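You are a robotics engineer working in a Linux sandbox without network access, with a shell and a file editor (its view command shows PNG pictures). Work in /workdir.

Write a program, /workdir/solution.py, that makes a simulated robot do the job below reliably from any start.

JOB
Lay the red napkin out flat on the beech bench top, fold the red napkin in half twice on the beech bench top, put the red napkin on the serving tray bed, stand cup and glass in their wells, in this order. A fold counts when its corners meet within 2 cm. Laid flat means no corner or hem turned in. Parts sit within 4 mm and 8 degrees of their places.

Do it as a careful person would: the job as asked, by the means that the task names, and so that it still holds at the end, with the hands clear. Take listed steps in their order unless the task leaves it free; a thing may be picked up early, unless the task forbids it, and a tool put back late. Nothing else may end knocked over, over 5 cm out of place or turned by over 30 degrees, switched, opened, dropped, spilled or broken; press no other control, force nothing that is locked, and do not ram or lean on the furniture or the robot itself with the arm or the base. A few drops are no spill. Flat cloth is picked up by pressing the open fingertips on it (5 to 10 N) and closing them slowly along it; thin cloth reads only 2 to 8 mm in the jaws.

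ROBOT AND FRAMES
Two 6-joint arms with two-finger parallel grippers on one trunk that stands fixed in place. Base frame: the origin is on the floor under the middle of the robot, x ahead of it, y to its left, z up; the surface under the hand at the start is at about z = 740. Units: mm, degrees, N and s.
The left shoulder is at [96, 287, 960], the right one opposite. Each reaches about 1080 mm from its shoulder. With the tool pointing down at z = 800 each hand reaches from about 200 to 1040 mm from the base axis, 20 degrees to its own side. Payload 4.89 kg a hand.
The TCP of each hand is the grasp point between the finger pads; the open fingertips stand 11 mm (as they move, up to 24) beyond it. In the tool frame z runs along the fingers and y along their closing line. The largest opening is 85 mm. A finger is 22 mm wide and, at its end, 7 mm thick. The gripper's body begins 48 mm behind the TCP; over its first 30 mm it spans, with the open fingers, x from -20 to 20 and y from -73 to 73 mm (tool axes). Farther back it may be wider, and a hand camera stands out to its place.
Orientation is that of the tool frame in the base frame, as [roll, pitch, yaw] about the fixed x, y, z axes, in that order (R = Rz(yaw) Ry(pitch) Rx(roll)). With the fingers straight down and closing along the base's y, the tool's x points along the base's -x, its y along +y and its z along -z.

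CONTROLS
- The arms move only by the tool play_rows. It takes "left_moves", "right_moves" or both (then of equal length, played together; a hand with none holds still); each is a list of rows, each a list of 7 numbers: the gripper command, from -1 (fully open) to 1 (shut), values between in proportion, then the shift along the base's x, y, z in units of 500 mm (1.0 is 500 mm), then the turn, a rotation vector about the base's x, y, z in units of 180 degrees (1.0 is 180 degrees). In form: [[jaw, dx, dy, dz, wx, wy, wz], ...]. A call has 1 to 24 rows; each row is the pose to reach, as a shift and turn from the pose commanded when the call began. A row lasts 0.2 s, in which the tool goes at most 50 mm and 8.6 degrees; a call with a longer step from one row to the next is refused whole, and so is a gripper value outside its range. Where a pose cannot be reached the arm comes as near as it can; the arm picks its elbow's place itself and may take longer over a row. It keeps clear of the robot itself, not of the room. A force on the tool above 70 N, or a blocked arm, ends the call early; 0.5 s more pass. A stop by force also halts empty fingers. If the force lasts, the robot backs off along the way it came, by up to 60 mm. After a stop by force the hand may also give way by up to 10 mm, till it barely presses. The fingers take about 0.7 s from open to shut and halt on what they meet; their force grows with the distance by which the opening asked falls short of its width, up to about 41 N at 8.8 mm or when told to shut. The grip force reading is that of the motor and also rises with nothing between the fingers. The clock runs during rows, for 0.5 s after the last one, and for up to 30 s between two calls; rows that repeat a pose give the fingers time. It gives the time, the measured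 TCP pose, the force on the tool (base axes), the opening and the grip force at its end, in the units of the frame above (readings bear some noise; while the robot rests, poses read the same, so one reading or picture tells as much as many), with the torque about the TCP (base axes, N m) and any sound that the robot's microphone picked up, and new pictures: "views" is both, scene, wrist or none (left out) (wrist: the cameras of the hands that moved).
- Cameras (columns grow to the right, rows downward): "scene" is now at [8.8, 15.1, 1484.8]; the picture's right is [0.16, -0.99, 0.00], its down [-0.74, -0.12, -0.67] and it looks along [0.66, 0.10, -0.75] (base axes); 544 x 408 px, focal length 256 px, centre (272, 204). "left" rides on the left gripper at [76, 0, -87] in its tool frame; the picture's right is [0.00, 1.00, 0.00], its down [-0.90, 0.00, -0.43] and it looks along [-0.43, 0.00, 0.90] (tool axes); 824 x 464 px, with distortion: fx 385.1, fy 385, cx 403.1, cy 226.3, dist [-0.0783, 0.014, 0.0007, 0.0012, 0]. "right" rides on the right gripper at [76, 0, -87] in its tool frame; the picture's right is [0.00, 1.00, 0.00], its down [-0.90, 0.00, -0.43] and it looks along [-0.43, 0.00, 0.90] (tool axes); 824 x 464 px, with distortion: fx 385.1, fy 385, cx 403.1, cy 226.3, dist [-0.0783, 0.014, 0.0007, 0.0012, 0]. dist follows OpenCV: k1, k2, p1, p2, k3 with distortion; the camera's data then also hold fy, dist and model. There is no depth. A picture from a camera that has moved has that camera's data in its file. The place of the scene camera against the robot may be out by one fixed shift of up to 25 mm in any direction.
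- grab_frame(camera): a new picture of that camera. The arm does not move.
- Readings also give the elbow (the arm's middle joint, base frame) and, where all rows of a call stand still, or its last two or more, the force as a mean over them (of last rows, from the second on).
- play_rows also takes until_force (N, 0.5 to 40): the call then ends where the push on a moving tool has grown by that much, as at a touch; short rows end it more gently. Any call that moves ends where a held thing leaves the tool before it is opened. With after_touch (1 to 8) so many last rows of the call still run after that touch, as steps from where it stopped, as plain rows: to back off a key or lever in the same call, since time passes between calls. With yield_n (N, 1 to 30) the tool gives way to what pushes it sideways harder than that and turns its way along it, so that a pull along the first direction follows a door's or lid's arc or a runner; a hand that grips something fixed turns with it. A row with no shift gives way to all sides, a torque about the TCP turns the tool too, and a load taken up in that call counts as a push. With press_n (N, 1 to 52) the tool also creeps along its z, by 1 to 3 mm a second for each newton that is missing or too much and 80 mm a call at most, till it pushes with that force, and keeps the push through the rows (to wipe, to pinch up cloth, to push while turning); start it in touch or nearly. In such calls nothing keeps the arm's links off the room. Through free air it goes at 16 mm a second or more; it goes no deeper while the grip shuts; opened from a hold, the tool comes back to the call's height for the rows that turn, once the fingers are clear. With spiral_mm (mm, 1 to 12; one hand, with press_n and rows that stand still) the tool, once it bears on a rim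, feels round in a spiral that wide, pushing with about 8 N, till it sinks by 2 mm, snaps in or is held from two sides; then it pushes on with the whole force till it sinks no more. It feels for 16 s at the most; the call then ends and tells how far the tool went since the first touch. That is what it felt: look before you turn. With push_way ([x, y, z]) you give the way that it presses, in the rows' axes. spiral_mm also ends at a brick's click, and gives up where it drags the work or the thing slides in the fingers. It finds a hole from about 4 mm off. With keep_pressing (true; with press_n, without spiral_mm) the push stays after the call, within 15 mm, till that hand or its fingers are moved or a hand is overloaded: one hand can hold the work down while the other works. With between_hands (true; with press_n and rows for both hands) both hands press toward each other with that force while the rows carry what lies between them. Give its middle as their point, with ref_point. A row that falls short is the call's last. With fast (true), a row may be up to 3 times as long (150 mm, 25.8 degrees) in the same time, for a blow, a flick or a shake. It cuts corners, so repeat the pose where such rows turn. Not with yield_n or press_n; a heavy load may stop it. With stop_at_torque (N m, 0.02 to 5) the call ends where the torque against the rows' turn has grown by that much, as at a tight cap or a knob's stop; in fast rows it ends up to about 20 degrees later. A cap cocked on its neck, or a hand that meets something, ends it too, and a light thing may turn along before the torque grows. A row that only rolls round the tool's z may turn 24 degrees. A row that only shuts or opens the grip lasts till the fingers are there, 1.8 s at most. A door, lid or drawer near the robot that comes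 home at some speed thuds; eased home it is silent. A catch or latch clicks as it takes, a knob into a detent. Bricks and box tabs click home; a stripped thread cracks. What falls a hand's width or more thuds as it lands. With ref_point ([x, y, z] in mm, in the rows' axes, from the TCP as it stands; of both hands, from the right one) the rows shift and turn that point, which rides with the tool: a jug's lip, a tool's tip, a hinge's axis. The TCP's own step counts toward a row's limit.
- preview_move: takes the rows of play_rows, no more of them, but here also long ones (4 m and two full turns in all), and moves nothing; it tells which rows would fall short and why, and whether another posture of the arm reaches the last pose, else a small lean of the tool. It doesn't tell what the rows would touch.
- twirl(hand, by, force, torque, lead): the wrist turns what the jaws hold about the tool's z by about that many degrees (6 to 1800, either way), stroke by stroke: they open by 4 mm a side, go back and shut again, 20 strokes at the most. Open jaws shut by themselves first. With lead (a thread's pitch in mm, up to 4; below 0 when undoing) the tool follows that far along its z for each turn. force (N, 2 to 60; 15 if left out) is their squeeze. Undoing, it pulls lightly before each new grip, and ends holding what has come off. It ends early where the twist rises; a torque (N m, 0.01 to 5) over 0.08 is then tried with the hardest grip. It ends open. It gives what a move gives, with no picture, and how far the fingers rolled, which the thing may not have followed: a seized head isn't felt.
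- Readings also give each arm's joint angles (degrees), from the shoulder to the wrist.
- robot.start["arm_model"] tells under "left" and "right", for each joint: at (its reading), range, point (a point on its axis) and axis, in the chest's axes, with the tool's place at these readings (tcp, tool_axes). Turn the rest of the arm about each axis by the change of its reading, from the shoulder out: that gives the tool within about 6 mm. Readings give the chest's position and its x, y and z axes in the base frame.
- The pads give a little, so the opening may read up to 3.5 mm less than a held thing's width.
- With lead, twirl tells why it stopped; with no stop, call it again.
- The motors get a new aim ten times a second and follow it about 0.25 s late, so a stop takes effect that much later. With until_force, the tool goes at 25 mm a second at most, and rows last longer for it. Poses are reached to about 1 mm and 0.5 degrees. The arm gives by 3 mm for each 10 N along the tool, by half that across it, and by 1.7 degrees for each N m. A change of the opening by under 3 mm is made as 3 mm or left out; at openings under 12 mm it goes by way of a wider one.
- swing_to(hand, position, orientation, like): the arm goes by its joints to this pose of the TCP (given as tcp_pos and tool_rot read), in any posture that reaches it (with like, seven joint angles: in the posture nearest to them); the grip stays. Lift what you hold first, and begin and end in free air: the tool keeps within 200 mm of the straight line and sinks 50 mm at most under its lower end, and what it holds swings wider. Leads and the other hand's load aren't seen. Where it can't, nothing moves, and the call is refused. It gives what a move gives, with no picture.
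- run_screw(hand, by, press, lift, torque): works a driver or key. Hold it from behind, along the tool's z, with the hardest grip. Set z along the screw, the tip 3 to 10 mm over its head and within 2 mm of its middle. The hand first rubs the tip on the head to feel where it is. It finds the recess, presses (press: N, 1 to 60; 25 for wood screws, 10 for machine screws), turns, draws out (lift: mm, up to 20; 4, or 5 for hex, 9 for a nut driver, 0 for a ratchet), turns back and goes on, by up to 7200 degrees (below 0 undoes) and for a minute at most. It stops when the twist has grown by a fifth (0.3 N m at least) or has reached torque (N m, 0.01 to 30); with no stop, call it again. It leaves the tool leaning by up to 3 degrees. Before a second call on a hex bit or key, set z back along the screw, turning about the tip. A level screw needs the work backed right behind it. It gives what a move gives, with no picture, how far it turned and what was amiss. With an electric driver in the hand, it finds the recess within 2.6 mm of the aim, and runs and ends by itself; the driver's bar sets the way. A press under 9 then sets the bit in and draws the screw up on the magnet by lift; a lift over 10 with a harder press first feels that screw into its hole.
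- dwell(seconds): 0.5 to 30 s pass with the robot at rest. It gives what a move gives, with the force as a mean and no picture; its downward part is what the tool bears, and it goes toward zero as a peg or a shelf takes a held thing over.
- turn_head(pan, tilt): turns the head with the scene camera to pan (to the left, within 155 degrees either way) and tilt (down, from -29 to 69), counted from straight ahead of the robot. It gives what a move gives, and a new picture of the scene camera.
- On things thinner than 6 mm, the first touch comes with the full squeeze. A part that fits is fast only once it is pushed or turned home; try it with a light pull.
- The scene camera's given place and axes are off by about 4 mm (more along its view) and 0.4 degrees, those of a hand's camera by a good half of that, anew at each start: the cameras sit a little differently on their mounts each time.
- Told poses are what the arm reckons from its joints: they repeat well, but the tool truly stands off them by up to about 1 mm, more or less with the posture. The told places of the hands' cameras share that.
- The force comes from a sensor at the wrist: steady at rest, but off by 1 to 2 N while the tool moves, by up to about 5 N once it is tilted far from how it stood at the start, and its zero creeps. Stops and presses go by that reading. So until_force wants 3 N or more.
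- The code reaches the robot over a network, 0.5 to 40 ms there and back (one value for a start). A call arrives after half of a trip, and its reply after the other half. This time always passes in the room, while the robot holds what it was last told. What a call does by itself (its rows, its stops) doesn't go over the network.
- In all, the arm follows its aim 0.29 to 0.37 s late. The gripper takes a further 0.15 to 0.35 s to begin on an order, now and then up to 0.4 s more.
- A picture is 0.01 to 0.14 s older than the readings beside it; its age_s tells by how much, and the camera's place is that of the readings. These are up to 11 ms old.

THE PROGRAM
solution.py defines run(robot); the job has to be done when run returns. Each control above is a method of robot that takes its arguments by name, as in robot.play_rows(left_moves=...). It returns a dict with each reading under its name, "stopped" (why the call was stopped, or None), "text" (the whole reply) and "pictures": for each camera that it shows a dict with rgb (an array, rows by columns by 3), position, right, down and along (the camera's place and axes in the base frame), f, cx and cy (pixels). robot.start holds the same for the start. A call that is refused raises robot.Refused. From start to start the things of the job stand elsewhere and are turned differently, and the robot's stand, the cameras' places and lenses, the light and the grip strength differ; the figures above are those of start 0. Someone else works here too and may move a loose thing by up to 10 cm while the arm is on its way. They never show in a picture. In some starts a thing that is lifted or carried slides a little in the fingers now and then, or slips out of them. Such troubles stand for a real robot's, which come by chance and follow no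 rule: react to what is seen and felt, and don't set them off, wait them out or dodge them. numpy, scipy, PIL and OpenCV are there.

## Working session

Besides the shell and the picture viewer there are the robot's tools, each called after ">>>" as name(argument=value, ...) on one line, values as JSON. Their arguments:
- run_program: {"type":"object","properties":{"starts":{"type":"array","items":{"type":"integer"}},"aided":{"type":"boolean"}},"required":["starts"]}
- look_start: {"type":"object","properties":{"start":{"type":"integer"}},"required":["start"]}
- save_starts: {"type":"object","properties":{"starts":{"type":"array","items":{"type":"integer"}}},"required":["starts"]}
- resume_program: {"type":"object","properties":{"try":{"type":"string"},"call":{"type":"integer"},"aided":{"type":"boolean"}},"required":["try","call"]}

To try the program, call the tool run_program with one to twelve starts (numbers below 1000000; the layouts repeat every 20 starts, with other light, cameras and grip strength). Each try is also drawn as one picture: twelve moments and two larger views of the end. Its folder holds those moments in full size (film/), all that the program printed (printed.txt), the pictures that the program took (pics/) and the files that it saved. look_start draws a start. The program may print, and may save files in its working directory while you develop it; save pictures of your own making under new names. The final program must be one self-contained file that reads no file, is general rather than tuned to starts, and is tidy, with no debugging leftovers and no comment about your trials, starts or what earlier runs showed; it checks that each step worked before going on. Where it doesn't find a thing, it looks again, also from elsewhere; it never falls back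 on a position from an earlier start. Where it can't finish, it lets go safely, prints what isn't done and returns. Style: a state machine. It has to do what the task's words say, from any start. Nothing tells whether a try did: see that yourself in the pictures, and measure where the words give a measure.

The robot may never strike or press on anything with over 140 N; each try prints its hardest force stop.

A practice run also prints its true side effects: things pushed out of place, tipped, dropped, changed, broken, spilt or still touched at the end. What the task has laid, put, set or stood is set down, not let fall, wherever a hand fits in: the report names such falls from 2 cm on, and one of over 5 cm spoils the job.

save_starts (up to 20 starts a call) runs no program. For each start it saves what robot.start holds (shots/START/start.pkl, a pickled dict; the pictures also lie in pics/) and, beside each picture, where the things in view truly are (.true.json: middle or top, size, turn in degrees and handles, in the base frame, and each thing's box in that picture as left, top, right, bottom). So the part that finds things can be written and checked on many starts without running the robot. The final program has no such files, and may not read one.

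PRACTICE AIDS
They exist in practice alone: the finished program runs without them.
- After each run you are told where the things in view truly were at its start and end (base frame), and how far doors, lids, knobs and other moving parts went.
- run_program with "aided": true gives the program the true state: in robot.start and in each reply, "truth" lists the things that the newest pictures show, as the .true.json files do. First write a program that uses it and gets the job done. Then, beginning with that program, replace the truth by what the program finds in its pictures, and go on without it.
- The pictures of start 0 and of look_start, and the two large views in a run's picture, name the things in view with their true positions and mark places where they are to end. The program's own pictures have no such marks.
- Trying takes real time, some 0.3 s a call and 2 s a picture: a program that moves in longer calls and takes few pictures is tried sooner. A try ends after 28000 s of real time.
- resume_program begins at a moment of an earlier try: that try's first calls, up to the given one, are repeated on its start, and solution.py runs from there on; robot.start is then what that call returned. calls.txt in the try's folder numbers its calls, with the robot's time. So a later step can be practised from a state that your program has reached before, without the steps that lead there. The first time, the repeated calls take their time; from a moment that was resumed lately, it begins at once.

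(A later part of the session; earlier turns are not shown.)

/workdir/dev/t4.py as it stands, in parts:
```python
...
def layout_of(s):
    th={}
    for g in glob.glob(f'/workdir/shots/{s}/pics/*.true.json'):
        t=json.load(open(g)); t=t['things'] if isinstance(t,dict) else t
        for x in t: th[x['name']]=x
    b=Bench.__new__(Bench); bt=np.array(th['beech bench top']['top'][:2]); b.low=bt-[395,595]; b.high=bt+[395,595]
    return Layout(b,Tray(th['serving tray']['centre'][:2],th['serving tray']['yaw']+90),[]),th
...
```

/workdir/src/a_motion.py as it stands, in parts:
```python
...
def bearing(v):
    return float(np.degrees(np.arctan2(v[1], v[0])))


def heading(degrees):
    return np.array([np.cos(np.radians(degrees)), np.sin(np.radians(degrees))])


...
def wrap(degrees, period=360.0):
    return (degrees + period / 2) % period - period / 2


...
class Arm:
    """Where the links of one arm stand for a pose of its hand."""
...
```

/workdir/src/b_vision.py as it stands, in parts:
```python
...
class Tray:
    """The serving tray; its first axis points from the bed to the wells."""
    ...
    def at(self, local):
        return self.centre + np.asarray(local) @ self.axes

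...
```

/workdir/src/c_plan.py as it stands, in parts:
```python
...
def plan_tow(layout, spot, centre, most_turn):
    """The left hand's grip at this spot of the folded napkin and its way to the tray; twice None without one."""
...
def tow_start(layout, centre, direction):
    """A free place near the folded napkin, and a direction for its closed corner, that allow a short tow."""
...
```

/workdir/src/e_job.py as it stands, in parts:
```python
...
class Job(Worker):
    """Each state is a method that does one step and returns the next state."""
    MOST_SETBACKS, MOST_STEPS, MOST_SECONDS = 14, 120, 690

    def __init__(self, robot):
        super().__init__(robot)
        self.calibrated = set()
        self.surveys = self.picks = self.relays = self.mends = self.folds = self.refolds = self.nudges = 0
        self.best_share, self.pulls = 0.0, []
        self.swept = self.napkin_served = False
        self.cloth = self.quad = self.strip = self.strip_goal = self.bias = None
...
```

>>> run_program(starts=[2004,2005,2007,2015,2016,2009,2013,2002,2001,2003,2012,2000], aided=true)

```text
start 2004: the program ran to its end; ended at 362 s after 176 calls; force stops 0; side effects: none; picture: runs/112_start2004/film.png
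truly, at the start (base frame, mm): red napkin middle [834.0, -132.0, 747.0], its own corners [[769.0, -12.0, 741.0], [893.0, -176.0, 755.0], [840.0, -86.0, 752.0], [960.0, -114.0, 749.0]], 36% lying open; beech bench top top [830.0, 300.0, 740.0], turned 90.0 degrees; serving tray bed top [685.0, 521.0, 746.0], turned 163.0 degrees; serving tray middle [673.0, 481.0, 747.0], turned 163.0 degrees; orange demitasse cup middle [550.0, -47.0, 767.0], turned 2.0 degrees; small water glass middle [626.0, -195.0, 778.0], turned 71.0 degrees; almond cookie box middle [535.0, -370.0, 759.0], turned -3.0 degrees
truly, at the end (base frame, mm): red napkin middle [676.0, 3.0, 745.0], its own corners [[714.0, -105.0, 744.0], [697.0, -116.0, 747.0], [702.0, -109.0, 745.0], [705.0, -103.0, 742.0]], 26% lying open; beech bench top top [830.0, 300.0, 740.0], turned 90.0 degrees; serving tray bed top [685.0, 521.0, 746.0], turned 163.0 degrees; serving tray middle [673.0, 481.0, 747.0], turned 163.0 degrees; orange demitasse cup middle [489.0, 684.0, 767.0], turned 60.0 degrees; small water glass middle [854.0, 392.0, 778.0], turned 92.0 degrees; ground coffee pack middle [535.0, -465.0, 760.0], turned 2.0 degrees; almond cookie box middle [535.0, -370.0, 759.0], turned -3.0 degrees; brown carton left bottom flap middle [518.0, -615.0, 748.0], turned to 0.0 degrees (shut 90.0, open 0.0); brown carton front bottom flap middle [514.0, -645.0, 742.0], turned to 0.0 degrees (shut 90.0, open 0.0); brown carton left wall middle [600.0, -615.0, 748.0], turned to 2.0 degrees (shut 90.0, open 0.0); sugar cube box middle [658.0, -420.0, 755.0], turned -87.0 degrees; brown carton middle [600.0, -645.0, 742.0], turned -90.0 degrees; shipping label middle [775.0, -425.0, 815.0], turned -90.0 degrees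; brown carton left top flap middle [682.0, -615.0, 748.0], turned to 0.0 degrees (shut 90.0, open 0.0)
truly, parts that move: brown carton left bottom flap turns from 90 (shut) to 0 (open) degrees: 0 at the start, 0 to 0 on the way, 0 at the end; brown carton front bottom flap turns from 90 (shut) to 0 (open) degrees: 0 at the start, 0 to 0 on the way, 0 at the end; brown carton left wall turns from 90 (shut) to 0 (open) degrees: 2 at the start, 2 to 2 on the way, 2 at the end; brown carton left top flap turns from 90 (shut) to 0 (open) degrees: 0 at the start, 0 to 0 on the way, 0 at the end
0 s: survey
4 s: prepare
4 s: clear_workplace
41 s: clear_workplace
81 s: clear_workplace
81 s: look_at_napkin
81 s: inspect
85 s: open_heap
100 s: inspect
102 s: open_heap
138 s: inspect
144 s: relay
178 s: inspect
187 s: smooth_corners
224 s: inspect
230 s: square_up
241 s: inspect
246 s: first_fold
274 s: check_first_fold
293 s: check_first_fold
298 s: take_corner
312 s: second_fold
Not done: put the napkin on the tray; stand the cup in its well; stand the glass in its well

start 2005: the program ran to its end; ended at 354 s after 172 calls; force stops 0; side effects: none; picture: runs/112_start2005/film.png
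truly, at the start (base frame, mm): red napkin middle [772.0, -211.0, 748.0], its own corners [[718.0, -84.0, 741.0], [820.0, -265.0, 754.0], [783.0, -164.0, 754.0], [899.0, -204.0, 749.0]], 36% lying open; beech bench top top [780.0, 250.0, 740.0], turned 90.0 degrees; serving tray bed top [693.0, 411.0, 746.0], turned 174.0 degrees; serving tray middle [689.0, 369.0, 747.0], turned 174.0 degrees; orange demitasse cup middle [476.0, -78.0, 767.0], turned -5.0 degrees; small water glass middle [536.0, -266.0, 778.0], turned 125.0 degrees; almond cookie box middle [485.0, -420.0, 759.0], turned -3.0 degrees
truly, at the end (base frame, mm): red napkin middle [626.0, 9.0, 745.0], its own corners [[661.0, -106.0, 742.0], [656.0, -105.0, 744.0], [663.0, -105.0, 742.0], [652.0, -105.0, 742.0]], 26% lying open; beech bench top top [780.0, 250.0, 740.0], turned 90.0 degrees; serving tray bed top [693.0, 411.0, 746.0], turned 174.0 degrees; serving tray middle [689.0, 369.0, 747.0], turned 174.0 degrees; orange demitasse cup middle [438.0, 458.0, 767.0], turned 34.0 degrees; small water glass middle [447.0, 615.0, 778.0], turned -169.0 degrees; ground coffee pack middle [485.0, -515.0, 760.0], turned 2.0 degrees; almond cookie box middle [485.0, -420.0, 759.0], turned -3.0 degrees; sugar cube box middle [608.0, -470.0, 755.0], turned -87.0 degrees; brown carton left bottom flap middle [468.0, -665.0, 748.0], turned to 0.0 degrees (shut 90.0, open 0.0); shipping label middle [725.0, -475.0, 815.0], turned -90.0 degrees; brown carton left wall middle [550.0, -665.0, 748.0], turned to 2.0 degrees (shut 90.0, open 0.0); brown carton front bottom flap middle [464.0, -695.0, 742.0], turned to 0.0 degrees (shut 90.0, open 0.0); brown carton middle [550.0, -695.0, 742.0], turned -90.0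 degrees; brown carton left top flap middle [632.0, -665.0, 748.0], turned to 0.0 degrees (shut 90.0, open 0.0); label feeder middle [755.0, -475.0, 777.0], turned -90.0 degrees
truly, parts that move: brown carton left bottom flap turns from 90 (shut) to 0 (open) degrees: 0 at the start, 0 to 0 on the way, 0 at the end; brown carton left wall turns from 90 (shut) to 0 (open) degrees: 2 at the start, 2 to 2 on the way, 2 at the end; brown carton front bottom flap turns from 90 (shut) to 0 (open) degrees: 0 at the start, 0 to 0 on the way, 0 at the end; brown carton left top flap turns from 90 (shut) to 0 (open) degrees: 0 at the start, 0 to 0 on the way, 0 at the end
0 s: survey
4 s: prepare
4 s: clear_workplace
33 s: clear_workplace
75 s: clear_workplace
75 s: look_at_napkin
75 s: inspect
80 s: open_heap
118 s: inspect
124 s: relay
153 s: inspect
163 s: smooth_corners
202 s: inspect
208 s: square_up
220 s: inspect
225 s: first_fold
262 s: check_first_fold
281 s: check_first_fold
286 s: take_corner
299 s: second_fold
second_fold: the fingers closed on nothing
309 s: second_fold
Not done: put the napkin on the tray; stand the cup in its well; stand the glass in its well

start 2007: the program ran to its end; ended at 345 s after 186 calls; force stops 0; side effects: none; picture: runs/112_start2007/film.png
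truly, at the start (base frame, mm): red napkin middle [707.0, -158.0, 747.0], its own corners [[662.0, -32.0, 741.0], [749.0, -212.0, 755.0], [719.0, -112.0, 753.0], [834.0, -154.0, 749.0]], 36% lying open; beech bench top top [730.0, 300.0, 740.0], turned 90.0 degrees; serving tray bed top [534.0, 625.0, 746.0], turned -159.0 degrees; serving tray middle [549.0, 585.0, 747.0], turned -159.0 degrees; orange demitasse cup middle [480.0, -55.0, 767.0], turned 96.0 degrees; small water glass middle [496.0, -167.0, 778.0], turned -69.0 degrees; almond cookie box middle [435.0, -370.0, 759.0], turned -3.0 degrees; shipping label middle [675.0, -425.0, 815.0], turned -90.0 degrees
truly, at the end (base frame, mm): red napkin middle [570.0, 10.0, 745.0], its own corners [[610.0, -100.0, 741.0], [606.0, -103.0, 745.0], [616.0, -102.0, 741.0], [602.0, -100.0, 741.0]], 26% lying open; beech bench top top [730.0, 300.0, 740.0], turned 90.0 degrees; serving tray bed top [534.0, 625.0, 746.0], turned -159.0 degrees; serving tray middle [549.0, 585.0, 747.0], turned -159.0 degrees; orange demitasse cup middle [850.0, 533.0, 767.0], turned 119.0 degrees; small water glass middle [844.0, 396.0, 778.0], turned -42.0 degrees; ground coffee pack middle [435.0, -465.0, 760.0], turned 2.0 degrees; almond cookie box middle [435.0, -370.0, 759.0], turned -3.0 degrees; sugar cube box middle [558.0, -420.0, 755.0], turned -87.0 degrees; brown carton left bottom flap middle [418.0, -615.0, 748.0], turned to 0.0 degrees (shut 90.0, open 0.0); shipping label middle [675.0, -425.0, 815.0], turned -90.0 degrees; brown carton left wall middle [500.0, -615.0, 748.0], turned to 2.0 degrees (shut 90.0, open 0.0); brown carton front bottom flap middle [414.0, -645.0, 742.0], turned to 0.0 degrees (shut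 90.0, open 0.0); brown carton middle [500.0, -645.0, 742.0], turned -90.0 degrees; brown carton left top flap middle [582.0, -615.0, 748.0], turned to 0.0 degrees (shut 90.0, open 0.0); brown carton front top flap middle [586.0, -645.0, 742.0], turned to 0.0 degrees (shut 90.0, open 0.0)
truly, parts that move: brown carton left bottom flap turns from 90 (shut) to 0 (open) degrees: 0 at the start, 0 to 0 on the way, 0 at the end; brown carton left wall turns from 90 (shut) to 0 (open) degrees: 2 at the start, 2 to 2 on the way, 2 at the end; brown carton front bottom flap turns from 90 (shut) to 0 (open) degrees: 0 at the start, 0 to 0 on the way, 0 at the end; brown carton left top flap turns from 90 (shut) to 0 (open) degrees: 0 at the start, 0 to 0 on the way, 0 at the end; brown carton front top flap turns from 90 (shut) to 0 (open) degrees: 0 at the start, 0 to 0 on the way, 0 at the end
0 s: survey
4 s: prepare
4 s: clear_workplace
36 s: clear_workplace
clear_workplace: the glass has moved
44 s: recover
46 s: survey
52 s: prepare
52 s: clear_workplace
clear_workplace: the glass is not where it was
56 s: recover
57 s: survey
61 s: prepare
61 s: clear_workplace
91 s: clear_workplace
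91 s: look_at_napkin
91 s: inspect
94 s: open_heap
129 s: inspect
135 s: relay
163 s: inspect
172 s: smooth_corners
209 s: inspect
214 s: square_up
225 s: inspect
230 s: first_fold
262 s: check_first_fold
281 s: check_first_fold
286 s: take_corner
299 s: second_fold
Not done: put the napkin on the tray; stand the cup in its well; stand the glass in its well

start 2015: the program ran to its end; ended at 340 s after 168 calls; force stops 0; side effects: none; picture: runs/112_start2015/film.png
truly, at the start (base frame, mm): red napkin middle [725.0, -241.0, 747.0], its own corners [[712.0, -112.0, 741.0], [769.0, -323.0, 750.0], [748.0, -198.0, 753.0], [849.0, -269.0, 749.0]], 36% lying open; beech bench top top [730.0, 200.0, 740.0], turned 90.0 degrees; serving tray bed top [582.0, 340.0, 746.0], turned -117.0 degrees; serving tray middle [619.0, 321.0, 747.0], turned -117.0 degrees; orange demitasse cup middle [498.0, -223.0, 767.0], turned 155.0 degrees; small water glass middle [484.0, -314.0, 778.0], turned 81.0 degrees; almond cookie box middle [435.0, -470.0, 759.0], turned -3.0 degrees; shipping label middle [675.0, -525.0, 815.0], turned -90.0 degrees; sugar cube box middle [558.0, -520.0, 755.0], turned -87.0 degrees; label feeder middle [705.0, -525.0, 777.0], turned -90.0 degrees
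truly, at the end (base frame, mm): red napkin middle [574.0, -4.0, 745.0], its own corners [[625.0, -116.0, 745.0], [614.0, -113.0, 746.0], [620.0, -118.0, 745.0], [615.0, -114.0, 742.0]], 27% lying open; beech bench top top [730.0, 200.0, 740.0], turned 90.0 degrees; serving tray bed top [582.0, 340.0, 746.0], turned -117.0 degrees; serving tray middle [619.0, 321.0, 747.0], turned -117.0 degrees; orange demitasse cup middle [854.0, 479.0, 767.0], turned -170.0 degrees; small water glass middle [694.0, 536.0, 778.0], turned 130.0 degrees; almond cookie box middle [435.0, -470.0, 759.0], turned -3.0 degrees; ground coffee pack middle [435.0, -565.0, 760.0], turned 2.0 degrees; sugar cube box middle [558.0, -520.0, 755.0], turned -87.0 degrees; shipping label middle [675.0, -525.0, 815.0], turned -90.0 degrees; brown carton left bottom flap middle [418.0, -715.0, 748.0], turned to 0.0 degrees (shut 90.0, open 0.0); label feeder middle [705.0, -525.0, 777.0], turned -90.0 degrees; brown carton left wall middle [500.0, -715.0, 748.0], turned to 2.0 degrees (shut 90.0, open 0.0); brown carton front bottom flap middle [414.0, -745.0, 742.0], turned to 0.0 degrees (shut 90.0, open 0.0); brown carton left top flap middle [582.0, -715.0, 748.0], turned to 0.0 degrees (shut 90.0, open 0.0); brown carton middle [500.0, -745.0, 742.0], turned -90.0 degrees
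truly, parts that move: brown carton left bottom flap turns from 90 (shut) to 0 (open) degrees: 0 at the start, 0 to 0 on the way, 0 at the end; brown carton left wall turns from 90 (shut) to 0 (open) degrees: 2 at the start, 2 to 2 on the way, 2 at the end; brown carton front bottom flap turns from 90 (shut) to 0 (open) degrees: 0 at the start, 0 to 0 on the way, 0 at the end; brown carton left top flap turns from 90 (shut) to 0 (open) degrees: 0 at the start, 0 to 0 on the way, 0 at the end
0 s: survey
4 s: prepare
4 s: clear_workplace
43 s: clear_workplace
78 s: clear_workplace
78 s: look_at_napkin
78 s: inspect
81 s: open_heap
117 s: inspect
123 s: relay
152 s: inspect
164 s: smooth_corners
200 s: inspect
206 s: square_up
218 s: inspect
223 s: first_fold
252 s: check_first_fold
270 s: check_first_fold
276 s: take_corner
288 s: second_fold
Not done: put the napkin on the tray; stand the cup in its well; stand the glass in its well

start 2016: the program ran to its end; ended at 357 s after 158 calls; force stops 0; side effects: none; picture: runs/112_start2016/film.png
truly, at the start (base frame, mm): red napkin middle [840.0, -196.0, 748.0], its own corners [[816.0, -68.0, 741.0], [881.0, -241.0, 753.0], [856.0, -153.0, 754.0], [968.0, -208.0, 749.0]], 36% lying open; beech bench top top [830.0, 250.0, 740.0], turned 90.0 degrees; serving tray bed top [727.0, 410.0, 746.0], turned 126.0 degrees; serving tray middle [693.0, 386.0, 747.0], turned 126.0 degrees; orange demitasse cup middle [600.0, -145.0, 767.0], turned -139.0 degrees; small water glass middle [557.0, -263.0, 778.0], turned 22.0 degrees; shipping label middle [775.0, -475.0, 815.0], turned -90.0 degrees; sugar cube box middle [658.0, -470.0, 755.0], turned -87.0 degrees; almond cookie box middle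 [535.0, -420.0, 759.0], turned -3.0 degrees; label feeder middle [805.0, -475.0, 777.0], turned -90.0 degrees; ground coffee pack middle [535.0, -515.0, 760.0], turned 2.0 degrees
truly, at the end (base frame, mm): red napkin middle [590.0, -60.0, 742.0], its own corners [[512.0, 127.0, 745.0], [506.0, -228.0, 742.0], [513.0, -242.0, 747.0], [507.0, 114.0, 742.0]], 51% lying open; beech bench top top [830.0, 250.0, 740.0], turned 90.0 degrees; serving tray bed top [727.0, 410.0, 746.0], turned 126.0 degrees; serving tray middle [693.0, 386.0, 747.0], turned 126.0 degrees; orange demitasse cup middle [494.0, 621.0, 767.0], turned -86.0 degrees; small water glass middle [643.0, 612.0, 778.0], turned 73.0 degrees; ground coffee pack middle [535.0, -515.0, 760.0], turned 2.0 degrees; almond cookie box middle [535.0, -420.0, 759.0], turned -3.0 degrees; brown carton left bottom flap middle [518.0, -665.0, 748.0], turned to 0.0 degrees (shut 90.0, open 0.0); sugar cube box middle [658.0, -470.0, 755.0], turned -87.0 degrees; brown carton front bottom flap middle [514.0, -695.0, 742.0], turned to 0.0 degrees (shut 90.0, open 0.0); brown carton left wall middle [600.0, -665.0, 748.0], turned to 2.0 degrees (shut 90.0, open 0.0); shipping label middle [775.0, -475.0, 815.0], turned -90.0 degrees; brown carton middle [600.0, -695.0, 742.0], turned -90.0 degrees
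truly, parts that move: brown carton left bottom flap turns from 90 (shut) to 0 (open) degrees: 0 at the start, 0 to 0 on the way, 0 at the end; brown carton front bottom flap turns from 90 (shut) to 0 (open) degrees: 0 at the start, 0 to 0 on the way, 0 at the end; brown carton left wall turns from 90 (shut) to 0 (open) degrees: 2 at the start, 2 to 2 on the way, 2 at the end; brown carton left top flap turns from 90 (shut) to 0 (open) degrees: 0 at the start, 0 to 0 on the way, 0 at the end
0 s: survey
4 s: prepare
4 s: clear_workplace
40 s: clear_workplace
76 s: clear_workplace
76 s: look_at_napkin
76 s: inspect
80 s: open_heap
94 s: inspect
96 s: open_heap
130 s: inspect
136 s: relay
169 s: inspect
179 s: smooth_corners
220 s: inspect
225 s: square_up
237 s: inspect
242 s: relay
270 s: inspect
275 s: smooth_corners
313 s: inspect
318 s: first_fold
Not done: fold the napkin twice; put the napkin on the tray; stand the cup in its well; stand the glass in its well

start 2009: the program ran to its end; ended at 358 s after 187 calls; force stops 0; side effects: none; picture: runs/112_start2009/film.png
truly, at the start (base frame, mm): red napkin middle [718.0, -240.0, 748.0], its own corners [[676.0, -117.0, 741.0], [771.0, -291.0, 758.0], [730.0, -193.0, 755.0], [845.0, -234.0, 749.0]], 36% lying open; beech bench top top [730.0, 200.0, 740.0], turned 90.0 degrees; serving tray bed top [629.0, 534.0, 746.0], turned 112.0 degrees; serving tray middle [590.0, 518.0, 747.0], turned 112.0 degrees; orange demitasse cup middle [486.0, -177.0, 767.0], turned 161.0 degrees; small water glass middle [481.0, -285.0, 778.0], turned 95.0 degrees
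truly, at the end (base frame, mm): red napkin middle [569.0, -54.0, 745.0], its own corners [[612.0, -164.0, 743.0], [593.0, -174.0, 746.0], [603.0, -172.0, 745.0], [604.0, -164.0, 742.0]], 27% lying open; beech bench top top [730.0, 200.0, 740.0], turned 90.0 degrees; serving tray bed top [629.0, 534.0, 746.0], turned 112.0 degrees; serving tray middle [590.0, 518.0, 747.0], turned 112.0 degrees; orange demitasse cup middle [855.0, 417.0, 767.0], turned -170.0 degrees; small water glass middle [394.0, 296.0, 778.0], turned 122.0 degrees; almond cookie box middle [435.0, -470.0, 759.0], turned -3.0 degrees; ground coffee pack middle [435.0, -565.0, 760.0], turned 2.0 degrees; sugar cube box middle [558.0, -520.0, 755.0], turned -87.0 degrees; shipping label middle [675.0, -525.0, 815.0], turned -90.0 degrees; brown carton left bottom flap middle [418.0, -715.0, 748.0], turned to 0.0 degrees (shut 90.0, open 0.0); label feeder middle [705.0, -525.0, 777.0], turned -90.0 degrees; brown carton left wall middle [500.0, -715.0, 748.0], turned to 2.0 degrees (shut 90.0, open 0.0); brown carton front bottom flap middle [414.0, -745.0, 742.0], turned to 0.0 degrees (shut 90.0, open 0.0); brown carton left top flap middle [582.0, -715.0, 748.0], turned to 0.0 degrees (shut 90.0, open 0.0); brown carton middle [500.0, -745.0, 742.0], turned -90.0 degrees
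truly, parts that move: brown carton left bottom flap turns from 90 (shut) to 0 (open) degrees: 0 at the start, 0 to 0 on the way, 0 at the end; brown carton left wall turns from 90 (shut) to 0 (open) degrees: 2 at the start, 2 to 2 on the way, 2 at the end; brown carton front bottom flap turns from 90 (shut) to 0 (open) degrees: 0 at the start, 0 to 0 on the way, 0 at the end; brown carton left top flap turns from 90 (shut) to 0 (open) degrees: 0 at the start, 0 to 0 on the way, 0 at the end
0 s: survey
4 s: prepare
4 s: clear_workplace
34 s: clear_workplace
clear_workplace: the glass has moved
42 s: recover
44 s: survey
50 s: prepare
50 s: clear_workplace
clear_workplace: the glass is not where it was
54 s: recover
56 s: survey
60 s: prepare
60 s: clear_workplace
90 s: clear_workplace
90 s: look_at_napkin
90 s: inspect
96 s: open_heap
132 s: inspect
138 s: relay
168 s: inspect
178 s: smooth_corners
218 s: inspect
224 s: square_up
236 s: inspect
241 s: first_fold
270 s: check_first_fold
289 s: check_first_fold
295 s: take_corner
308 s: second_fold
Not done: put the napkin on the tray; stand the cup in its well; stand the glass in its well

start 2013: the program ran to its end; ended at 331 s after 164 calls; force stops 0; side effects: none; picture: runs/112_start2013/film.png
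truly, at the start (base frame, mm): red napkin middle [713.0, -251.0, 748.0], its own corners [[695.0, -115.0, 741.0], [762.0, -319.0, 756.0], [733.0, -209.0, 753.0], [838.0, -274.0, 749.0]], 36% lying open; beech bench top top [730.0, 200.0, 740.0], turned 90.0 degrees; serving tray bed top [643.0, 407.0, 746.0], turned 144.0 degrees; serving tray middle [619.0, 373.0, 747.0], turned 144.0 degrees; orange demitasse cup middle [429.0, -138.0, 767.0], turned -122.0 degrees; small water glass middle [453.0, -289.0, 778.0], turned 69.0 degrees
truly, at the end (base frame, mm): red napkin middle [575.0, -2.0, 745.0], its own corners [[620.0, -114.0, 741.0], [605.0, -113.0, 745.0], [611.0, -114.0, 742.0], [611.0, -114.0, 741.0]], 26% lying open; beech bench top top [730.0, 200.0, 740.0], turned 90.0 degrees; serving tray bed top [643.0, 407.0, 746.0], turned 144.0 degrees; serving tray middle [619.0, 373.0, 747.0], turned 144.0 degrees; orange demitasse cup middle [385.0, 567.0, 767.0], turned -57.0 degrees; small water glass middle [838.0, 528.0, 778.0], turned 113.0 degrees; almond cookie box middle [435.0, -470.0, 759.0], turned -3.0 degrees; ground coffee pack middle [435.0, -565.0, 760.0], turned 2.0 degrees; sugar cube box middle [558.0, -520.0, 755.0], turned -87.0 degrees; shipping label middle [675.0, -525.0, 815.0], turned -90.0 degrees; brown carton left bottom flap middle [418.0, -715.0, 748.0], turned to 0.0 degrees (shut 90.0, open 0.0); label feeder middle [705.0, -525.0, 777.0], turned -90.0 degrees; brown carton left wall middle [500.0, -715.0, 748.0], turned to 2.0 degrees (shut 90.0, open 0.0); brown carton front bottom flap middle [414.0, -745.0, 742.0], turned to 0.0 degrees (shut 90.0, open 0.0); brown carton left top flap middle [582.0, -715.0, 748.0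], turned to 0.0 degrees (shut 90.0, open 0.0); brown carton middle [500.0, -745.0, 742.0], turned -90.0 degrees
truly, parts that move: brown carton left bottom flap turns from 90 (shut) to 0 (open) degrees: 0 at the start, 0 to 0 on the way, 0 at the end; brown carton left wall turns from 90 (shut) to 0 (open) degrees: 2 at the start, 2 to 2 on the way, 2 at the end; brown carton front bottom flap turns from 90 (shut) to 0 (open) degrees: 0 at the start, 0 to 0 on the way, 0 at the end; brown carton left top flap turns from 90 (shut) to 0 (open) degrees: 0 at the start, 0 to 0 on the way, 0 at the end
0 s: survey
4 s: prepare
4 s: clear_workplace
38 s: clear_workplace
74 s: clear_workplace
74 s: look_at_napkin
74 s: inspect
77 s: open_heap
114 s: inspect
120 s: relay
147 s: inspect
157 s: smooth_corners
194 s: inspect
199 s: square_up
211 s: inspect
216 s: first_fold
244 s: check_first_fold
262 s: check_first_fold
268 s: take_corner
280 s: second_fold
Not done: put the napkin on the tray; stand the cup in its well; stand the glass in its well

start 2002: the program ran to its end; ended at 347 s after 176 calls; force stops 0; side effects: none; picture: runs/112_start2002/film.png
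truly, at the start (base frame, mm): red napkin middle [814.0, -119.0, 747.0], its own corners [[817.0, 12.0, 741.0], [846.0, -202.0, 758.0], [851.0, -59.0, 759.0], [936.0, -163.0, 749.0]], 36% lying open; beech bench top top [830.0, 300.0, 740.0], turned 90.0 degrees; serving tray bed top [612.0, 644.0, 746.0], turned -169.0 degrees; serving tray middle [621.0, 603.0, 747.0], turned -169.0 degrees; orange demitasse cup middle [564.0, -126.0, 767.0], turned -101.0 degrees; small water glass middle [570.0, -237.0, 778.0], turned -16.0 degrees; almond cookie box middle [535.0, -370.0, 759.0], turned -3.0 degrees
truly, at the end (base frame, mm): red napkin middle [673.0, 1.0, 745.0], its own corners [[715.0, -111.0, 742.0], [703.0, -117.0, 743.0], [709.0, -112.0, 743.0], [706.0, -110.0, 742.0]], 26% lying open; beech bench top top [830.0, 300.0, 740.0], turned 90.0 degrees; serving tray bed top [612.0, 644.0, 746.0], turned -169.0 degrees; serving tray middle [621.0, 603.0, 747.0], turned -169.0 degrees; orange demitasse cup middle [851.0, 522.0, 767.0], turned -73.0 degrees; small water glass middle [855.0, 362.0, 778.0], turned 7.0 degrees; ground coffee pack middle [535.0, -465.0, 760.0], turned 2.0 degrees; almond cookie box middle [535.0, -370.0, 759.0], turned -3.0 degrees; brown carton left bottom flap middle [518.0, -615.0, 748.0], turned to 0.0 degrees (shut 90.0, open 0.0); brown carton front bottom flap middle [514.0, -645.0, 742.0], turned to 0.0 degrees (shut 90.0, open 0.0); brown carton left wall middle [600.0, -615.0, 748.0], turned to 2.0 degrees (shut 90.0, open 0.0); sugar cube box middle [658.0, -420.0, 755.0], turned -87.0 degrees; brown carton middle [600.0, -645.0, 742.0], turned -90.0 degrees; shipping label middle [775.0, -425.0, 815.0], turned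 -90.0 degrees; brown carton left top flap middle [682.0, -615.0, 748.0], turned to 0.0 degrees (shut 90.0, open 0.0)
truly, parts that move: brown carton left bottom flap turns from 90 (shut) to 0 (open) degrees: 0 at the start, 0 to 0 on the way, 0 at the end; brown carton front bottom flap turns from 90 (shut) to 0 (open) degrees: 0 at the start, 0 to 0 on the way, 0 at the end; brown carton left wall turns from 90 (shut) to 0 (open) degrees: 2 at the start, 2 to 2 on the way, 2 at the end; brown carton left top flap turns from 90 (shut) to 0 (open) degrees: 0 at the start, 0 to 0 on the way, 0 at the end; brown carton front top flap turns from 90 (shut) to 0 (open) degrees: 0 at the start, 0 to 0 on the way, 0 at the end
0 s: survey
4 s: prepare
4 s: clear_workplace
39 s: clear_workplace
76 s: clear_workplace
76 s: look_at_napkin
76 s: inspect
83 s: open_heap
97 s: inspect
101 s: open_heap
134 s: inspect
140 s: relay
169 s: inspect
178 s: smooth_corners
213 s: inspect
219 s: square_up
230 s: inspect
234 s: first_fold
262 s: check_first_fold
280 s: check_first_fold
285 s: take_corner
298 s: second_fold
Not done: put the napkin on the tray; stand the cup in its well; stand the glass in its well

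start 2001: the program ran to its end; ended at 341 s after 171 calls; force stops 0; side effects: none; picture: runs/112_start2001/film.png
truly, at the start (base frame, mm): red napkin middle [682.0, -238.0, 748.0], its own corners [[634.0, -107.0, 741.0], [734.0, -292.0, 759.0], [697.0, -192.0, 753.0], [811.0, -241.0, 749.0]], 36% lying open; beech bench top top [680.0, 200.0, 740.0], turned 90.0 degrees; serving tray bed top [554.0, 264.0, 746.0], turned 27.0 degrees; serving tray middle [535.0, 301.0, 747.0], turned 27.0 degrees; orange demitasse cup middle [423.0, -233.0, 767.0], turned 20.0 degrees; small water glass middle [412.0, -319.0, 778.0], turned -101.0 degrees; shipping label middle [625.0, -525.0, 815.0], turned -90.0 degrees; label feeder middle [655.0, -525.0, 777.0], turned -90.0 degrees; sugar cube box middle [508.0, -520.0, 755.0], turned -87.0 degrees; almond cookie box middle [385.0, -470.0, 759.0], turned -3.0 degrees; ground coffee pack middle [385.0, -565.0, 760.0], turned 2.0 degrees
truly, at the end (base frame, mm): red napkin middle [522.0, -36.0, 744.0], its own corners [[558.0, -149.0, 745.0], [547.0, -153.0, 746.0], [567.0, -148.0, 743.0], [547.0, -149.0, 742.0]], 26% lying open; beech bench top top [680.0, 200.0, 740.0], turned 90.0 degrees; serving tray bed top [554.0, 264.0, 746.0], turned 27.0 degrees; serving tray middle [535.0, 301.0, 747.0], turned 27.0 degrees; orange demitasse cup middle [399.0, 528.0, 767.0], turned 81.0 degrees; small water glass middle [642.0, 566.0, 778.0], turned -47.0 degrees; almond cookie box middle [385.0, -470.0, 759.0], turned -3.0 degrees; shipping label middle [625.0, -525.0, 815.0], turned -90.0 degrees; ground coffee pack middle [385.0, -565.0, 760.0], turned 2.0 degrees; sugar cube box middle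 [508.0, -520.0, 755.0], turned -87.0 degrees; label feeder middle [655.0, -525.0, 777.0], turned -90.0 degrees; brown carton left wall middle [450.0, -715.0, 748.0], turned to 2.0 degrees (shut 90.0, open 0.0); brown carton left bottom flap middle [368.0, -715.0, 748.0], turned to 0.0 degrees (shut 90.0, open 0.0); brown carton left top flap middle [533.0, -715.0, 748.0], turned to 0.0 degrees (shut 90.0, open 0.0); brown carton middle [450.0, -745.0, 742.0], turned -90.0 degrees; brown carton front bottom flap middle [364.0, -745.0, 742.0], turned to 0.0 degrees (shut 90.0, open 0.0)
truly, parts that move: brown carton left wall turns from 90 (shut) to 0 (open) degrees: 2 at the start, 2 to 2 on the way, 2 at the end; brown carton left bottom flap turns from 90 (shut) to 0 (open) degrees: 0 at the start, 0 to 0 on the way, 0 at the end; brown carton left top flap turns from 90 (shut) to 0 (open) degrees: 0 at the start, 0 to 0 on the way, 0 at the end; brown carton front top flap turns from 90 (shut) to 0 (open) degrees: 0 at the start, 0 to 0 on the way, 0 at the end; brown carton front bottom flap turns from 90 (shut) to 0 (open) degrees: 0 at the start, 0 to 0 on the way, 0 at the end
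0 s: survey
4 s: prepare
4 s: clear_workplace
44 s: clear_workplace
79 s: clear_workplace
79 s: look_at_napkin
79 s: inspect
82 s: open_heap
119 s: inspect
125 s: relay
154 s: inspect
166 s: smooth_corners
202 s: inspect
208 s: square_up
220 s: inspect
225 s: first_fold
254 s: check_first_fold
273 s: check_first_fold
278 s: take_corner
291 s: second_fold
Not done: put the napkin on the tray; stand the cup in its well; stand the glass in its well

start 2003: the program ran to its end; ended at 344 s after 181 calls; force stops 0; side effects: none; picture: runs/112_start2003/film.png
truly, at the start (base frame, mm): red napkin middle [781.0, -219.0, 747.0], its own corners [[744.0, -96.0, 741.0], [825.0, -270.0, 756.0], [796.0, -175.0, 753.0], [909.0, -223.0, 749.0]], 36% lying open; beech bench top top [780.0, 250.0, 740.0], turned 90.0 degrees; serving tray bed top [683.0, 289.0, 746.0], turned 36.0 degrees; serving tray middle [659.0, 323.0, 747.0], turned 36.0 degrees; orange demitasse cup middle [471.0, -141.0, 767.0], turned -118.0 degrees; small water glass middle [535.0, -236.0, 778.0], turned -12.0 degrees; almond cookie box middle [485.0, -420.0, 759.0], turned -3.0 degrees; shipping label middle [725.0, -475.0, 815.0], turned -90.0 degrees; sugar cube box middle [608.0, -470.0, 755.0], turned -87.0 degrees
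truly, at the end (base frame, mm): red napkin middle [538.0, 44.0, 741.0], its own corners [[664.0, -112.0, 741.0], [359.0, 51.0, 719.0], [351.0, 52.0, 721.0], [658.0, -112.0, 742.0]], 52% lying open; beech bench top top [780.0, 250.0, 740.0], turned 90.0 degrees; serving tray bed top [683.0, 289.0, 746.0], turned 36.0 degrees; serving tray middle [659.0, 323.0, 747.0], turned 36.0 degrees; orange demitasse cup middle [438.0, 501.0, 767.0], turned -68.0 degrees; small water glass middle [597.0, 579.0, 778.0], turned 47.0 degrees; ground coffee pack middle [485.0, -515.0, 760.0], turned 2.0 degrees; almond cookie box middle [485.0, -420.0, 759.0], turned -3.0 degrees; sugar cube box middle [608.0, -470.0, 755.0], turned -87.0 degrees; brown carton left bottom flap middle [468.0, -665.0, 748.0], turned to 0.0 degrees (shut 90.0, open 0.0); shipping label middle [725.0, -475.0, 815.0], turned -90.0 degrees; brown carton left wall middle [550.0, -665.0, 748.0], turned to 2.0 degrees (shut 90.0, open 0.0); brown carton front bottom flap middle [464.0, -695.0, 742.0], turned to 0.0 degrees (shut 90.0, open 0.0); brown carton middle [550.0, -695.0, 742.0], turned -90.0 degrees; brown carton left top flap middle [632.0, -665.0, 748.0], turned to 0.0 degrees (shut 90.0, open 0.0); label feeder middle [755.0, -475.0, 777.0], turned -90.0 degrees
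truly, parts that move: brown carton left bottom flap turns from 90 (shut) to 0 (open) degrees: 0 at the start, 0 to 0 on the way, 0 at the end; brown carton left wall turns from 90 (shut) to 0 (open) degrees: 2 at the start, 2 to 2 on the way, 2 at the end; brown carton front bottom flap turns from 90 (shut) to 0 (open) degrees: 0 at the start, 0 to 0 on the way, 0 at the end; brown carton left top flap turns from 90 (shut) to 0 (open) degrees: 0 at the start, 0 to 0 on the way, 0 at the end
0 s: survey
survey: the cup was not found
4 s: recover
7 s: survey
10 s: prepare
10 s: clear_workplace
clear_workplace: the cup has moved
19 s: recover
21 s: survey
27 s: prepare
27 s: clear_workplace
clear_workplace: the cup is not where it was
31 s: recover
32 s: survey
36 s: prepare
36 s: clear_workplace
66 s: clear_workplace
103 s: clear_workplace
103 s: look_at_napkin
103 s: inspect
108 s: open_heap
121 s: inspect
124 s: open_heap
156 s: inspect
161 s: relay
190 s: inspect
199 s: smooth_corners
237 s: inspect
243 s: square_up
255 s: inspect
260 s: first_fold
294 s: check_first_fold
313 s: check_first_fold
318 s: take_corner
take_corner: the fingers did not close on two flat layers
Not done: fold the napkin twice; put the napkin on the tray; stand the cup in its well; stand the glass in its well

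start 2012: the program ran to its end; ended at 354 s after 184 calls; force stops 0; side effects: none; picture: runs/112_start2012/film.png
truly, at the start (base frame, mm): red napkin middle [791.0, -323.0, 747.0], its own corners [[804.0, -185.0, 741.0], [813.0, -414.0, 749.0], [820.0, -289.0, 759.0], [904.0, -374.0, 748.0]], 37% lying open; beech bench top top [780.0, 100.0, 740.0], turned 90.0 degrees; serving tray bed top [772.0, 308.0, 746.0], turned 133.0 degrees; serving tray middle [741.0, 279.0, 747.0], turned 133.0 degrees; orange demitasse cup middle [469.0, -269.0, 767.0], turned 66.0 degrees; small water glass middle [538.0, -422.0, 778.0], turned 32.0 degrees; almond cookie box middle [485.0, -570.0, 759.0], turned -3.0 degrees; shipping label middle [725.0, -625.0, 815.0], turned -90.0 degrees; sugar cube box middle [608.0, -620.0, 755.0], turned -87.0 degrees
truly, at the end (base frame, mm): red napkin middle [615.0, -55.0, 744.0], its own corners [[648.0, 59.0, 741.0], [647.0, 57.0, 742.0], [644.0, 62.0, 743.0], [651.0, 59.0, 745.0]], 27% lying open; beech bench top top [780.0, 100.0, 740.0], turned 90.0 degrees; serving tray bed top [772.0, 308.0, 746.0], turned 133.0 degrees; serving tray middle [741.0, 279.0, 747.0], turned 133.0 degrees; orange demitasse cup middle [448.0, 339.0, 767.0], turned 99.0 degrees; small water glass middle [446.0, 200.0, 778.0], turned 45.0 degrees; almond cookie box middle [485.0, -570.0, 759.0], turned -3.0 degrees; ground coffee pack middle [485.0, -665.0, 760.0], turned 2.0 degrees; sugar cube box middle [608.0, -620.0, 755.0], turned -87.0 degrees; shipping label middle [725.0, -625.0, 815.0], turned -90.0 degrees
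truly, parts that move: brown carton left top flap turns from 90 (shut) to 0 (open) degrees: 0 at the start, 0 to 0 on the way, 0 at the end; brown carton left wall turns from 90 (shut) to 0 (open) degrees: 2 at the start, 2 to 2 on the way, 2 at the end; brown carton left bottom flap turns from 90 (shut) to 0 (open) degrees: 0 at the start, 0 to 0 on the way, 0 at the end; brown carton front bottom flap turns from 90 (shut) to 0 (open) degrees: 0 at the start, 0 to 0 on the way, 0 at the end
0 s: survey
4 s: prepare
4 s: clear_workplace
35 s: clear_workplace
54 s: clear_workplace
83 s: clear_workplace
83 s: look_at_napkin
83 s: inspect
88 s: open_heap
100 s: inspect
103 s: open_heap
133 s: inspect
139 s: relay
168 s: inspect
177 s: smooth_corners
211 s: inspect
217 s: square_up
230 s: inspect
235 s: first_fold
264 s: check_first_fold
282 s: check_first_fold
290 s: take_corner
308 s: second_fold
Not done: put the napkin on the tray; stand the cup in its well; stand the glass in its well

start 2000: the program ran to its end; ended at 335 s after 172 calls; force stops 0; side effects: none; picture: runs/112_start2000/film.png
truly, at the start (base frame, mm): red napkin middle [870.0, -134.0, 747.0], its own corners [[835.0, -13.0, 741.0], [916.0, -180.0, 755.0], [885.0, -89.0, 754.0], [999.0, -137.0, 749.0]], 36% lying open; beech bench top top [880.0, 300.0, 740.0], turned 90.0 degrees; serving tray bed top [738.0, 444.0, 746.0], turned -144.0 degrees; serving tray middle [763.0, 410.0, 747.0], turned -144.0 degrees; orange demitasse cup middle [549.0, -103.0, 767.0], turned -110.0 degrees; small water glass middle [605.0, -230.0, 778.0], turned -15.0 degrees; almond cookie box middle [585.0, -370.0, 759.0], turned -3.0 degrees; ground coffee pack middle [585.0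, -465.0, 760.0], turned 2.0 degrees; sugar cube box middle [708.0, -420.0, 755.0], turned -87.0 degrees; shipping label middle [825.0, -425.0, 815.0], turned -90.0 degrees
truly, at the end (base frame, mm): red napkin middle [718.0, -19.0, 746.0], its own corners [[754.0, -131.0, 742.0], [741.0, -138.0, 745.0], [751.0, -131.0, 742.0], [746.0, -131.0, 742.0]], 26% lying open; beech bench top top [880.0, 300.0, 740.0], turned 90.0 degrees; serving tray bed top [738.0, 444.0, 746.0], turned -144.0 degrees; serving tray middle [763.0, 410.0, 747.0], turned -144.0 degrees; orange demitasse cup middle [567.0, 701.0, 767.0], turned -56.0 degrees; small water glass middle [542.0, 362.0, 778.0], turned 10.0 degrees; ground coffee pack middle [585.0, -465.0, 760.0], turned 2.0 degrees; almond cookie box middle [585.0, -370.0, 759.0], turned -3.0 degrees; brown carton left bottom flap middle [568.0, -615.0, 748.0], turned to 0.0 degrees (shut 90.0, open 0.0); brown carton front bottom flap middle [564.0, -645.0, 742.0], turned to 0.0 degrees (shut 90.0, open 0.0); brown carton left wall middle [650.0, -615.0, 748.0], turned to 2.0 degrees (shut 90.0, open 0.0); sugar cube box middle [708.0, -420.0, 755.0], turned -87.0 degrees; brown carton middle [650.0, -645.0, 742.0], turned -90.0 degrees
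truly, parts that move: brown carton left bottom flap turns from 90 (shut) to 0 (open) degrees: 0 at the start, 0 to 0 on the way, 0 at the end; brown carton front bottom flap turns from 90 (shut) to 0 (open) degrees: 0 at the start, 0 to 0 on the way, 0 at the end; brown carton left wall turns from 90 (shut) to 0 (open) degrees: 2 at the start, 2 to 2 on the way, 2 at the end; brown carton left top flap turns from 90 (shut) to 0 (open) degrees: 0 at the start, 0 to 0 on the way, 0 at the end
0 s: survey
4 s: prepare
4 s: clear_workplace
37 s: clear_workplace
67 s: clear_workplace
67 s: look_at_napkin
67 s: inspect
72 s: open_heap
87 s: inspect
89 s: open_heap
119 s: inspect
125 s: relay
158 s: inspect
168 s: smooth_corners
204 s: inspect
210 s: square_up
221 s: inspect
226 s: first_fold
254 s: check_first_fold
273 s: check_first_fold
278 s: take_corner
291 s: second_fold
Not done: put the napkin on the tray; stand the cup in its well; stand the glass in its well
```

```bash
cd /workdir/dev; for d in ../runs/112_start*; do echo -n "${d: -4} $(grep -o "'brush': [0-9]*" $d/log.txt); "; done; echo; python3 fe.py freed,brushed,FOLD2 112 | grep -v '^$'; grep -E "^(T corner|pinched|fold1)" ../runs/112_start2003/log.txt | tail -2 | cut -c1-220; cd ..; cp runs/111_start3012/solution.py solution.py; grep -n "MOST_SECONDS =" solution.py; sed -i 's/14, 120, 690/14, 120, 2400/' solution.py
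```

```text
2000 'brush': 6; 2001 'brush': 9; 2002 'brush': 6; 2003 'brush': 9; 2004 'brush': 9; 2005 'brush': 6; 2007 'brush': 9; 2009 'brush': 9; 2012 'brush': 9; 2013 'brush': 6; 2015 'brush': 6; 2016 'brush': 6; 
112_start2000 R oh46 droop -17,-18 grip(L4-L3) [5. 3.] z27,26 drift [-6. -6.]
   freed  (  3,  2,  3) ( -3, -2,  4) (  0, -0,  3) ( -0,-12,  8) max 16
   brushed (  3,  2,  2) ( -3, -2,  2) (  0, -0,  2) ( -4,-11,  5) max 16
   FOLD2  (  4,  2,  2) ( -4, -2,  2) (  1,  0,  2) ( -4,-10,  5) max 15
112_start2001 R oh48 droop -19,-20 grip(L4-L3) [8. 1.] z27,28 drift [-5. -7.]
   freed  (  5,  3,  6) ( -5, -3,  2) (  8,  7,  5) ( -4, -2, 18) max 20
   brushed (  5,  3,  6) ( -5, -3,  2) ( 12,  8,  4) ( -3, -5,  6) max 20
   FOLD2  (  5,  3,  5) ( -5, -3,  2) ( 12,  8,  3) ( -3, -6,  6) max 21
112_start2002 R oh48 droop -14,-15 grip(L4-L3) [7. 3.] z28,27 drift [-0. -6.]
   freed  (  4,  2,  4) ( -4, -2,  3) ( -1, -2,  4) ( -3, -9,  7) max 14
   brushed (  4,  2,  2) ( -4, -2,  2) ( -1, -2,  2) ( -3, -9,  3) max 13
   FOLD2  (  4,  2,  2) ( -4, -2,  2) ( -1, -2,  3) ( -3, -9,  3) max 13
112_start2004 R oh47 droop -15,-14 grip(L4-L3) [7. 2.] z30,30 drift [-6. -4.]
   freed  (  5,  2,  5) ( -5, -2,  3) ( -3, -5, 18) ( -9,-10, 29) max 30
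   brushed (  4,  1,  3) ( -4, -1,  2) ( -4, -8,  4) ( -5,-17,  6) max 20
   FOLD2  (  4,  1,  4) ( -4, -1,  2) ( -4, -8,  5) ( -5,-17,  7) max 20
112_start2005 R oh47 droop -11,-11 grip(L4-L3) [6. 2.] z27,26 drift [-7. -1.]
   freed  (  4,  2,  2) ( -4, -2,  2) (  5,  3,  3) ( -1,  0,  4) max 10
   brushed (  4,  2,  2) ( -4, -2,  2) (  5,  3,  2) ( -1,  0,  3) max 10
   FOLD2  (  4,  2,  2) ( -4, -2,  2) (  5,  4,  2) ( -1,  0,  4) max 11
112_start2007 R oh46 droop -18,-18 grip(L4-L3) [8. 2.] z30,30 drift [-7.  3.]
   freed  (  4,  2,  1) ( -4, -2,  1) ( 10,  3,  1) (  2, -2,  7) max 15
   brushed (  4,  2,  1) ( -4, -2,  1) ( 10,  3,  1) (  1, -3,  7) max 14
   FOLD2  (  4,  2,  1) ( -4, -2,  1) ( 10,  3,  1) (  1, -3,  5) max 14
112_start2009 R oh48 droop -14,-14 grip(L4-L3) [6. 2.] z29,28 drift [-5. -8.]
   freed  (  4,  2,  3) ( -4, -2,  3) (  0, -9,  8) ( -7,-14, 15) max 23
   brushed (  4,  2,  3) ( -4, -2,  2) ( -1,-11,  5) ( -8,-16,  8) max 22
   FOLD2  (  4,  2,  3) ( -4, -2,  2) ( -1, -9,  5) ( -8,-16,  6) max 22
112_start2012 L oh50 droop -17,-30 grip(L4-L3) [-3. 16.] z30,13 drift [ 2. -1.]
   freed  (  1, -0,  2) ( -1,  0,  3) ( -1, -6,  5) (  5,  8,  8) max 15
   brushed (  1, -0,  1) ( -1,  0,  2) ( -1, -6,  2) (  4,  4,  5) max 11
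   FOLD2  (  1, -1,  1) ( -1,  1,  2) ( -1, -5,  3) (  4,  1,  5) max 8
112_start2013 R oh45 droop -17,-18 grip(L4-L3) [4. 3.] z27,25 drift [ 4. -7.]
   freed  (  4,  2,  1) ( -4, -2,  1) ( -5, -3,  6) (-10, -1, 14) max 20
   brushed (  4,  2,  1) ( -4, -2,  2) ( -4, -2,  3) ( -9, -3,  4) max 14
   FOLD2  (  4,  2,  1) ( -4, -2,  1) ( -4, -2,  2) (-10, -4,  5) max 16
112_start2015 R oh45 droop -17,-14 grip(L4-L3) [8. 2.] z30,29 drift [ 4. -4.]
   freed  (  5,  2,  6) ( -5, -2,  3) (  1, -3,  6) ( -6, -1,  7) max 11
   brushed (  5,  2,  5) ( -5, -2,  2) (  1, -3,  5) ( -6, -1,  6) max 11
   FOLD2  (  5,  2,  5) ( -5, -2,  2) (  1, -3,  5) ( -6, -1,  6) max 11
fold1 lengths [371.3 359.9] widths [178.2 182.4] skew -6.0 share 0.503 blunt [4.5 0.  7.2 5.2] dents [-4.9  0.8  5.1 13.4] corners [[337.0, 60.0], [421.0, 217.0], [664.0, -117.0], [739.0, 49.0]] overhang 46 slant -28
pinched t 330.1 | l [431.7, 198.0, 839.8, -28.1, 0.4, 0.0] F[-0.6, -0.3, 0.3] gap 65.9 ff 0.0 | r [358.8, 76.4, 745.2, 171.2, 7.4, 44.4] F[-0.7, -0.4, -1.1] gap 1.6 ff 43.7
1592:    MOST_SETBACKS, MOST_STEPS, MOST_SECONDS = 14, 120, 690
```

```bash
cd /workdir/dev; cat > t21.py <<'E'
from t4 import *
class Ve:
    def __init__(s,xy): s.xy=np.array(xy,float)
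def case(s,c,cup,gl,facing):
    L,th=layout_of(s); Arm.walls=L.bench.high; L.vessels=(Ve(cup),Ve(gl)); c=np.array(c,float); f=heading(facing); t0=time.time()
    gr,w=plan_tow(L,c+92*f,c,130); out=[s]
    try:
        if gr is None:
            p,t=tow_start(L,c,bearing(f)); out+=['pre',(p-c).round(),round(wrap(t-bearing(f)))]; gr,w=plan_tow(L,p+100*heading(t),p,130)
        W=np.array(w); out+=['turn',round(w[-1][3]-gr[3]),'finger room',[round(cdist([v.xy],W[:,:2]).min()) for v in L.vessels],'bed',L.tray.at(Tray.BED).round()]
    except Setback as e: out+=[e]
    print(*out,'cpu',round(time.time()-t0,1),flush=True)
case(0,(720,-12),(570,701),(544,363),108)
case(9,(569,-54),(855,417),(394,296),108)
case(4,(676,3),(489,684),(854,392),108)
case(17,(671,8),(486,375),(496,525),108)
E
timeout 100 python3 t21.py; grep -n "def slide" -A22 ../src/d_skills.py
```

```text
0 pre [0. 0.] 10 turn -37 finger room [246, 138] bed [738. 444.] cpu 0.1
9 pre [0. 0.] -54 turn 13 finger room [266, 202] bed [629. 534.] cpu 0.1
4 turn -80 finger room [183, 193] bed [685. 521.] cpu 0.0
17 turn -42 finger room [234, 299] bed [753. 358.] cpu 0.0
279:    def slide(self, spot, shift, turn, level=0.0, expected=None):
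280-        """Shifts and turns the cloth with one hand that presses on this spot."""
281-        hands, options = self.hands, []
282-        for h, yaw in itertools.product(HANDS, np.arange(-180, 180, 15)):
283-            grip = grip_at(h, spot, yaw)
284-            if grip is not None:
285-                way = [grip] + [within_reach(h, pose(spot + share * shift, 0, grip[3] + part * turn))
286-                                for share, part in ((0.5, 0.0), (1.0, 1.0))]
287-                if all(Arm(h, p).is_possible() for p in way):
288-                    cost = 20 * sum(norm(p[4:]) for p in way) + abs(grip[3] + turn / 2 - Arm(h, grip).azimuth)
289-                    options.append((cost + norm(spot - Arm.base_of(h)[:2]) / 5, h, way))
290-        for _, h, way in sorted(options, key=lambda option: option[0]):
291-            goals = {**Hands.REST, h: at_height(way[0], HOVER)}
292-            if hands.route(goals) is not None and hands.is_free(goals, {h: way}):
293-                self.push([{h: p} for p in way], 64.0, np.clip(norm(shift) / 4, 4, 20), level, expected)
294-                self.napkin_xy = spot + shift + turned(self.napkin_xy - spot, turn)
295-                return
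296-        raise Setback("the napkin is out of reach")
297-
298-    def sweep(self, corner, outward):
299-        """Brushes outward over a corner, clear of flat cloth, and presses its tip down."""
300-        for h, grip in self.single_grips(corner - 10 * outward, outward):
301-            last = at_height(grip, 9 + 0.2 * norm(grip[4:]))
```

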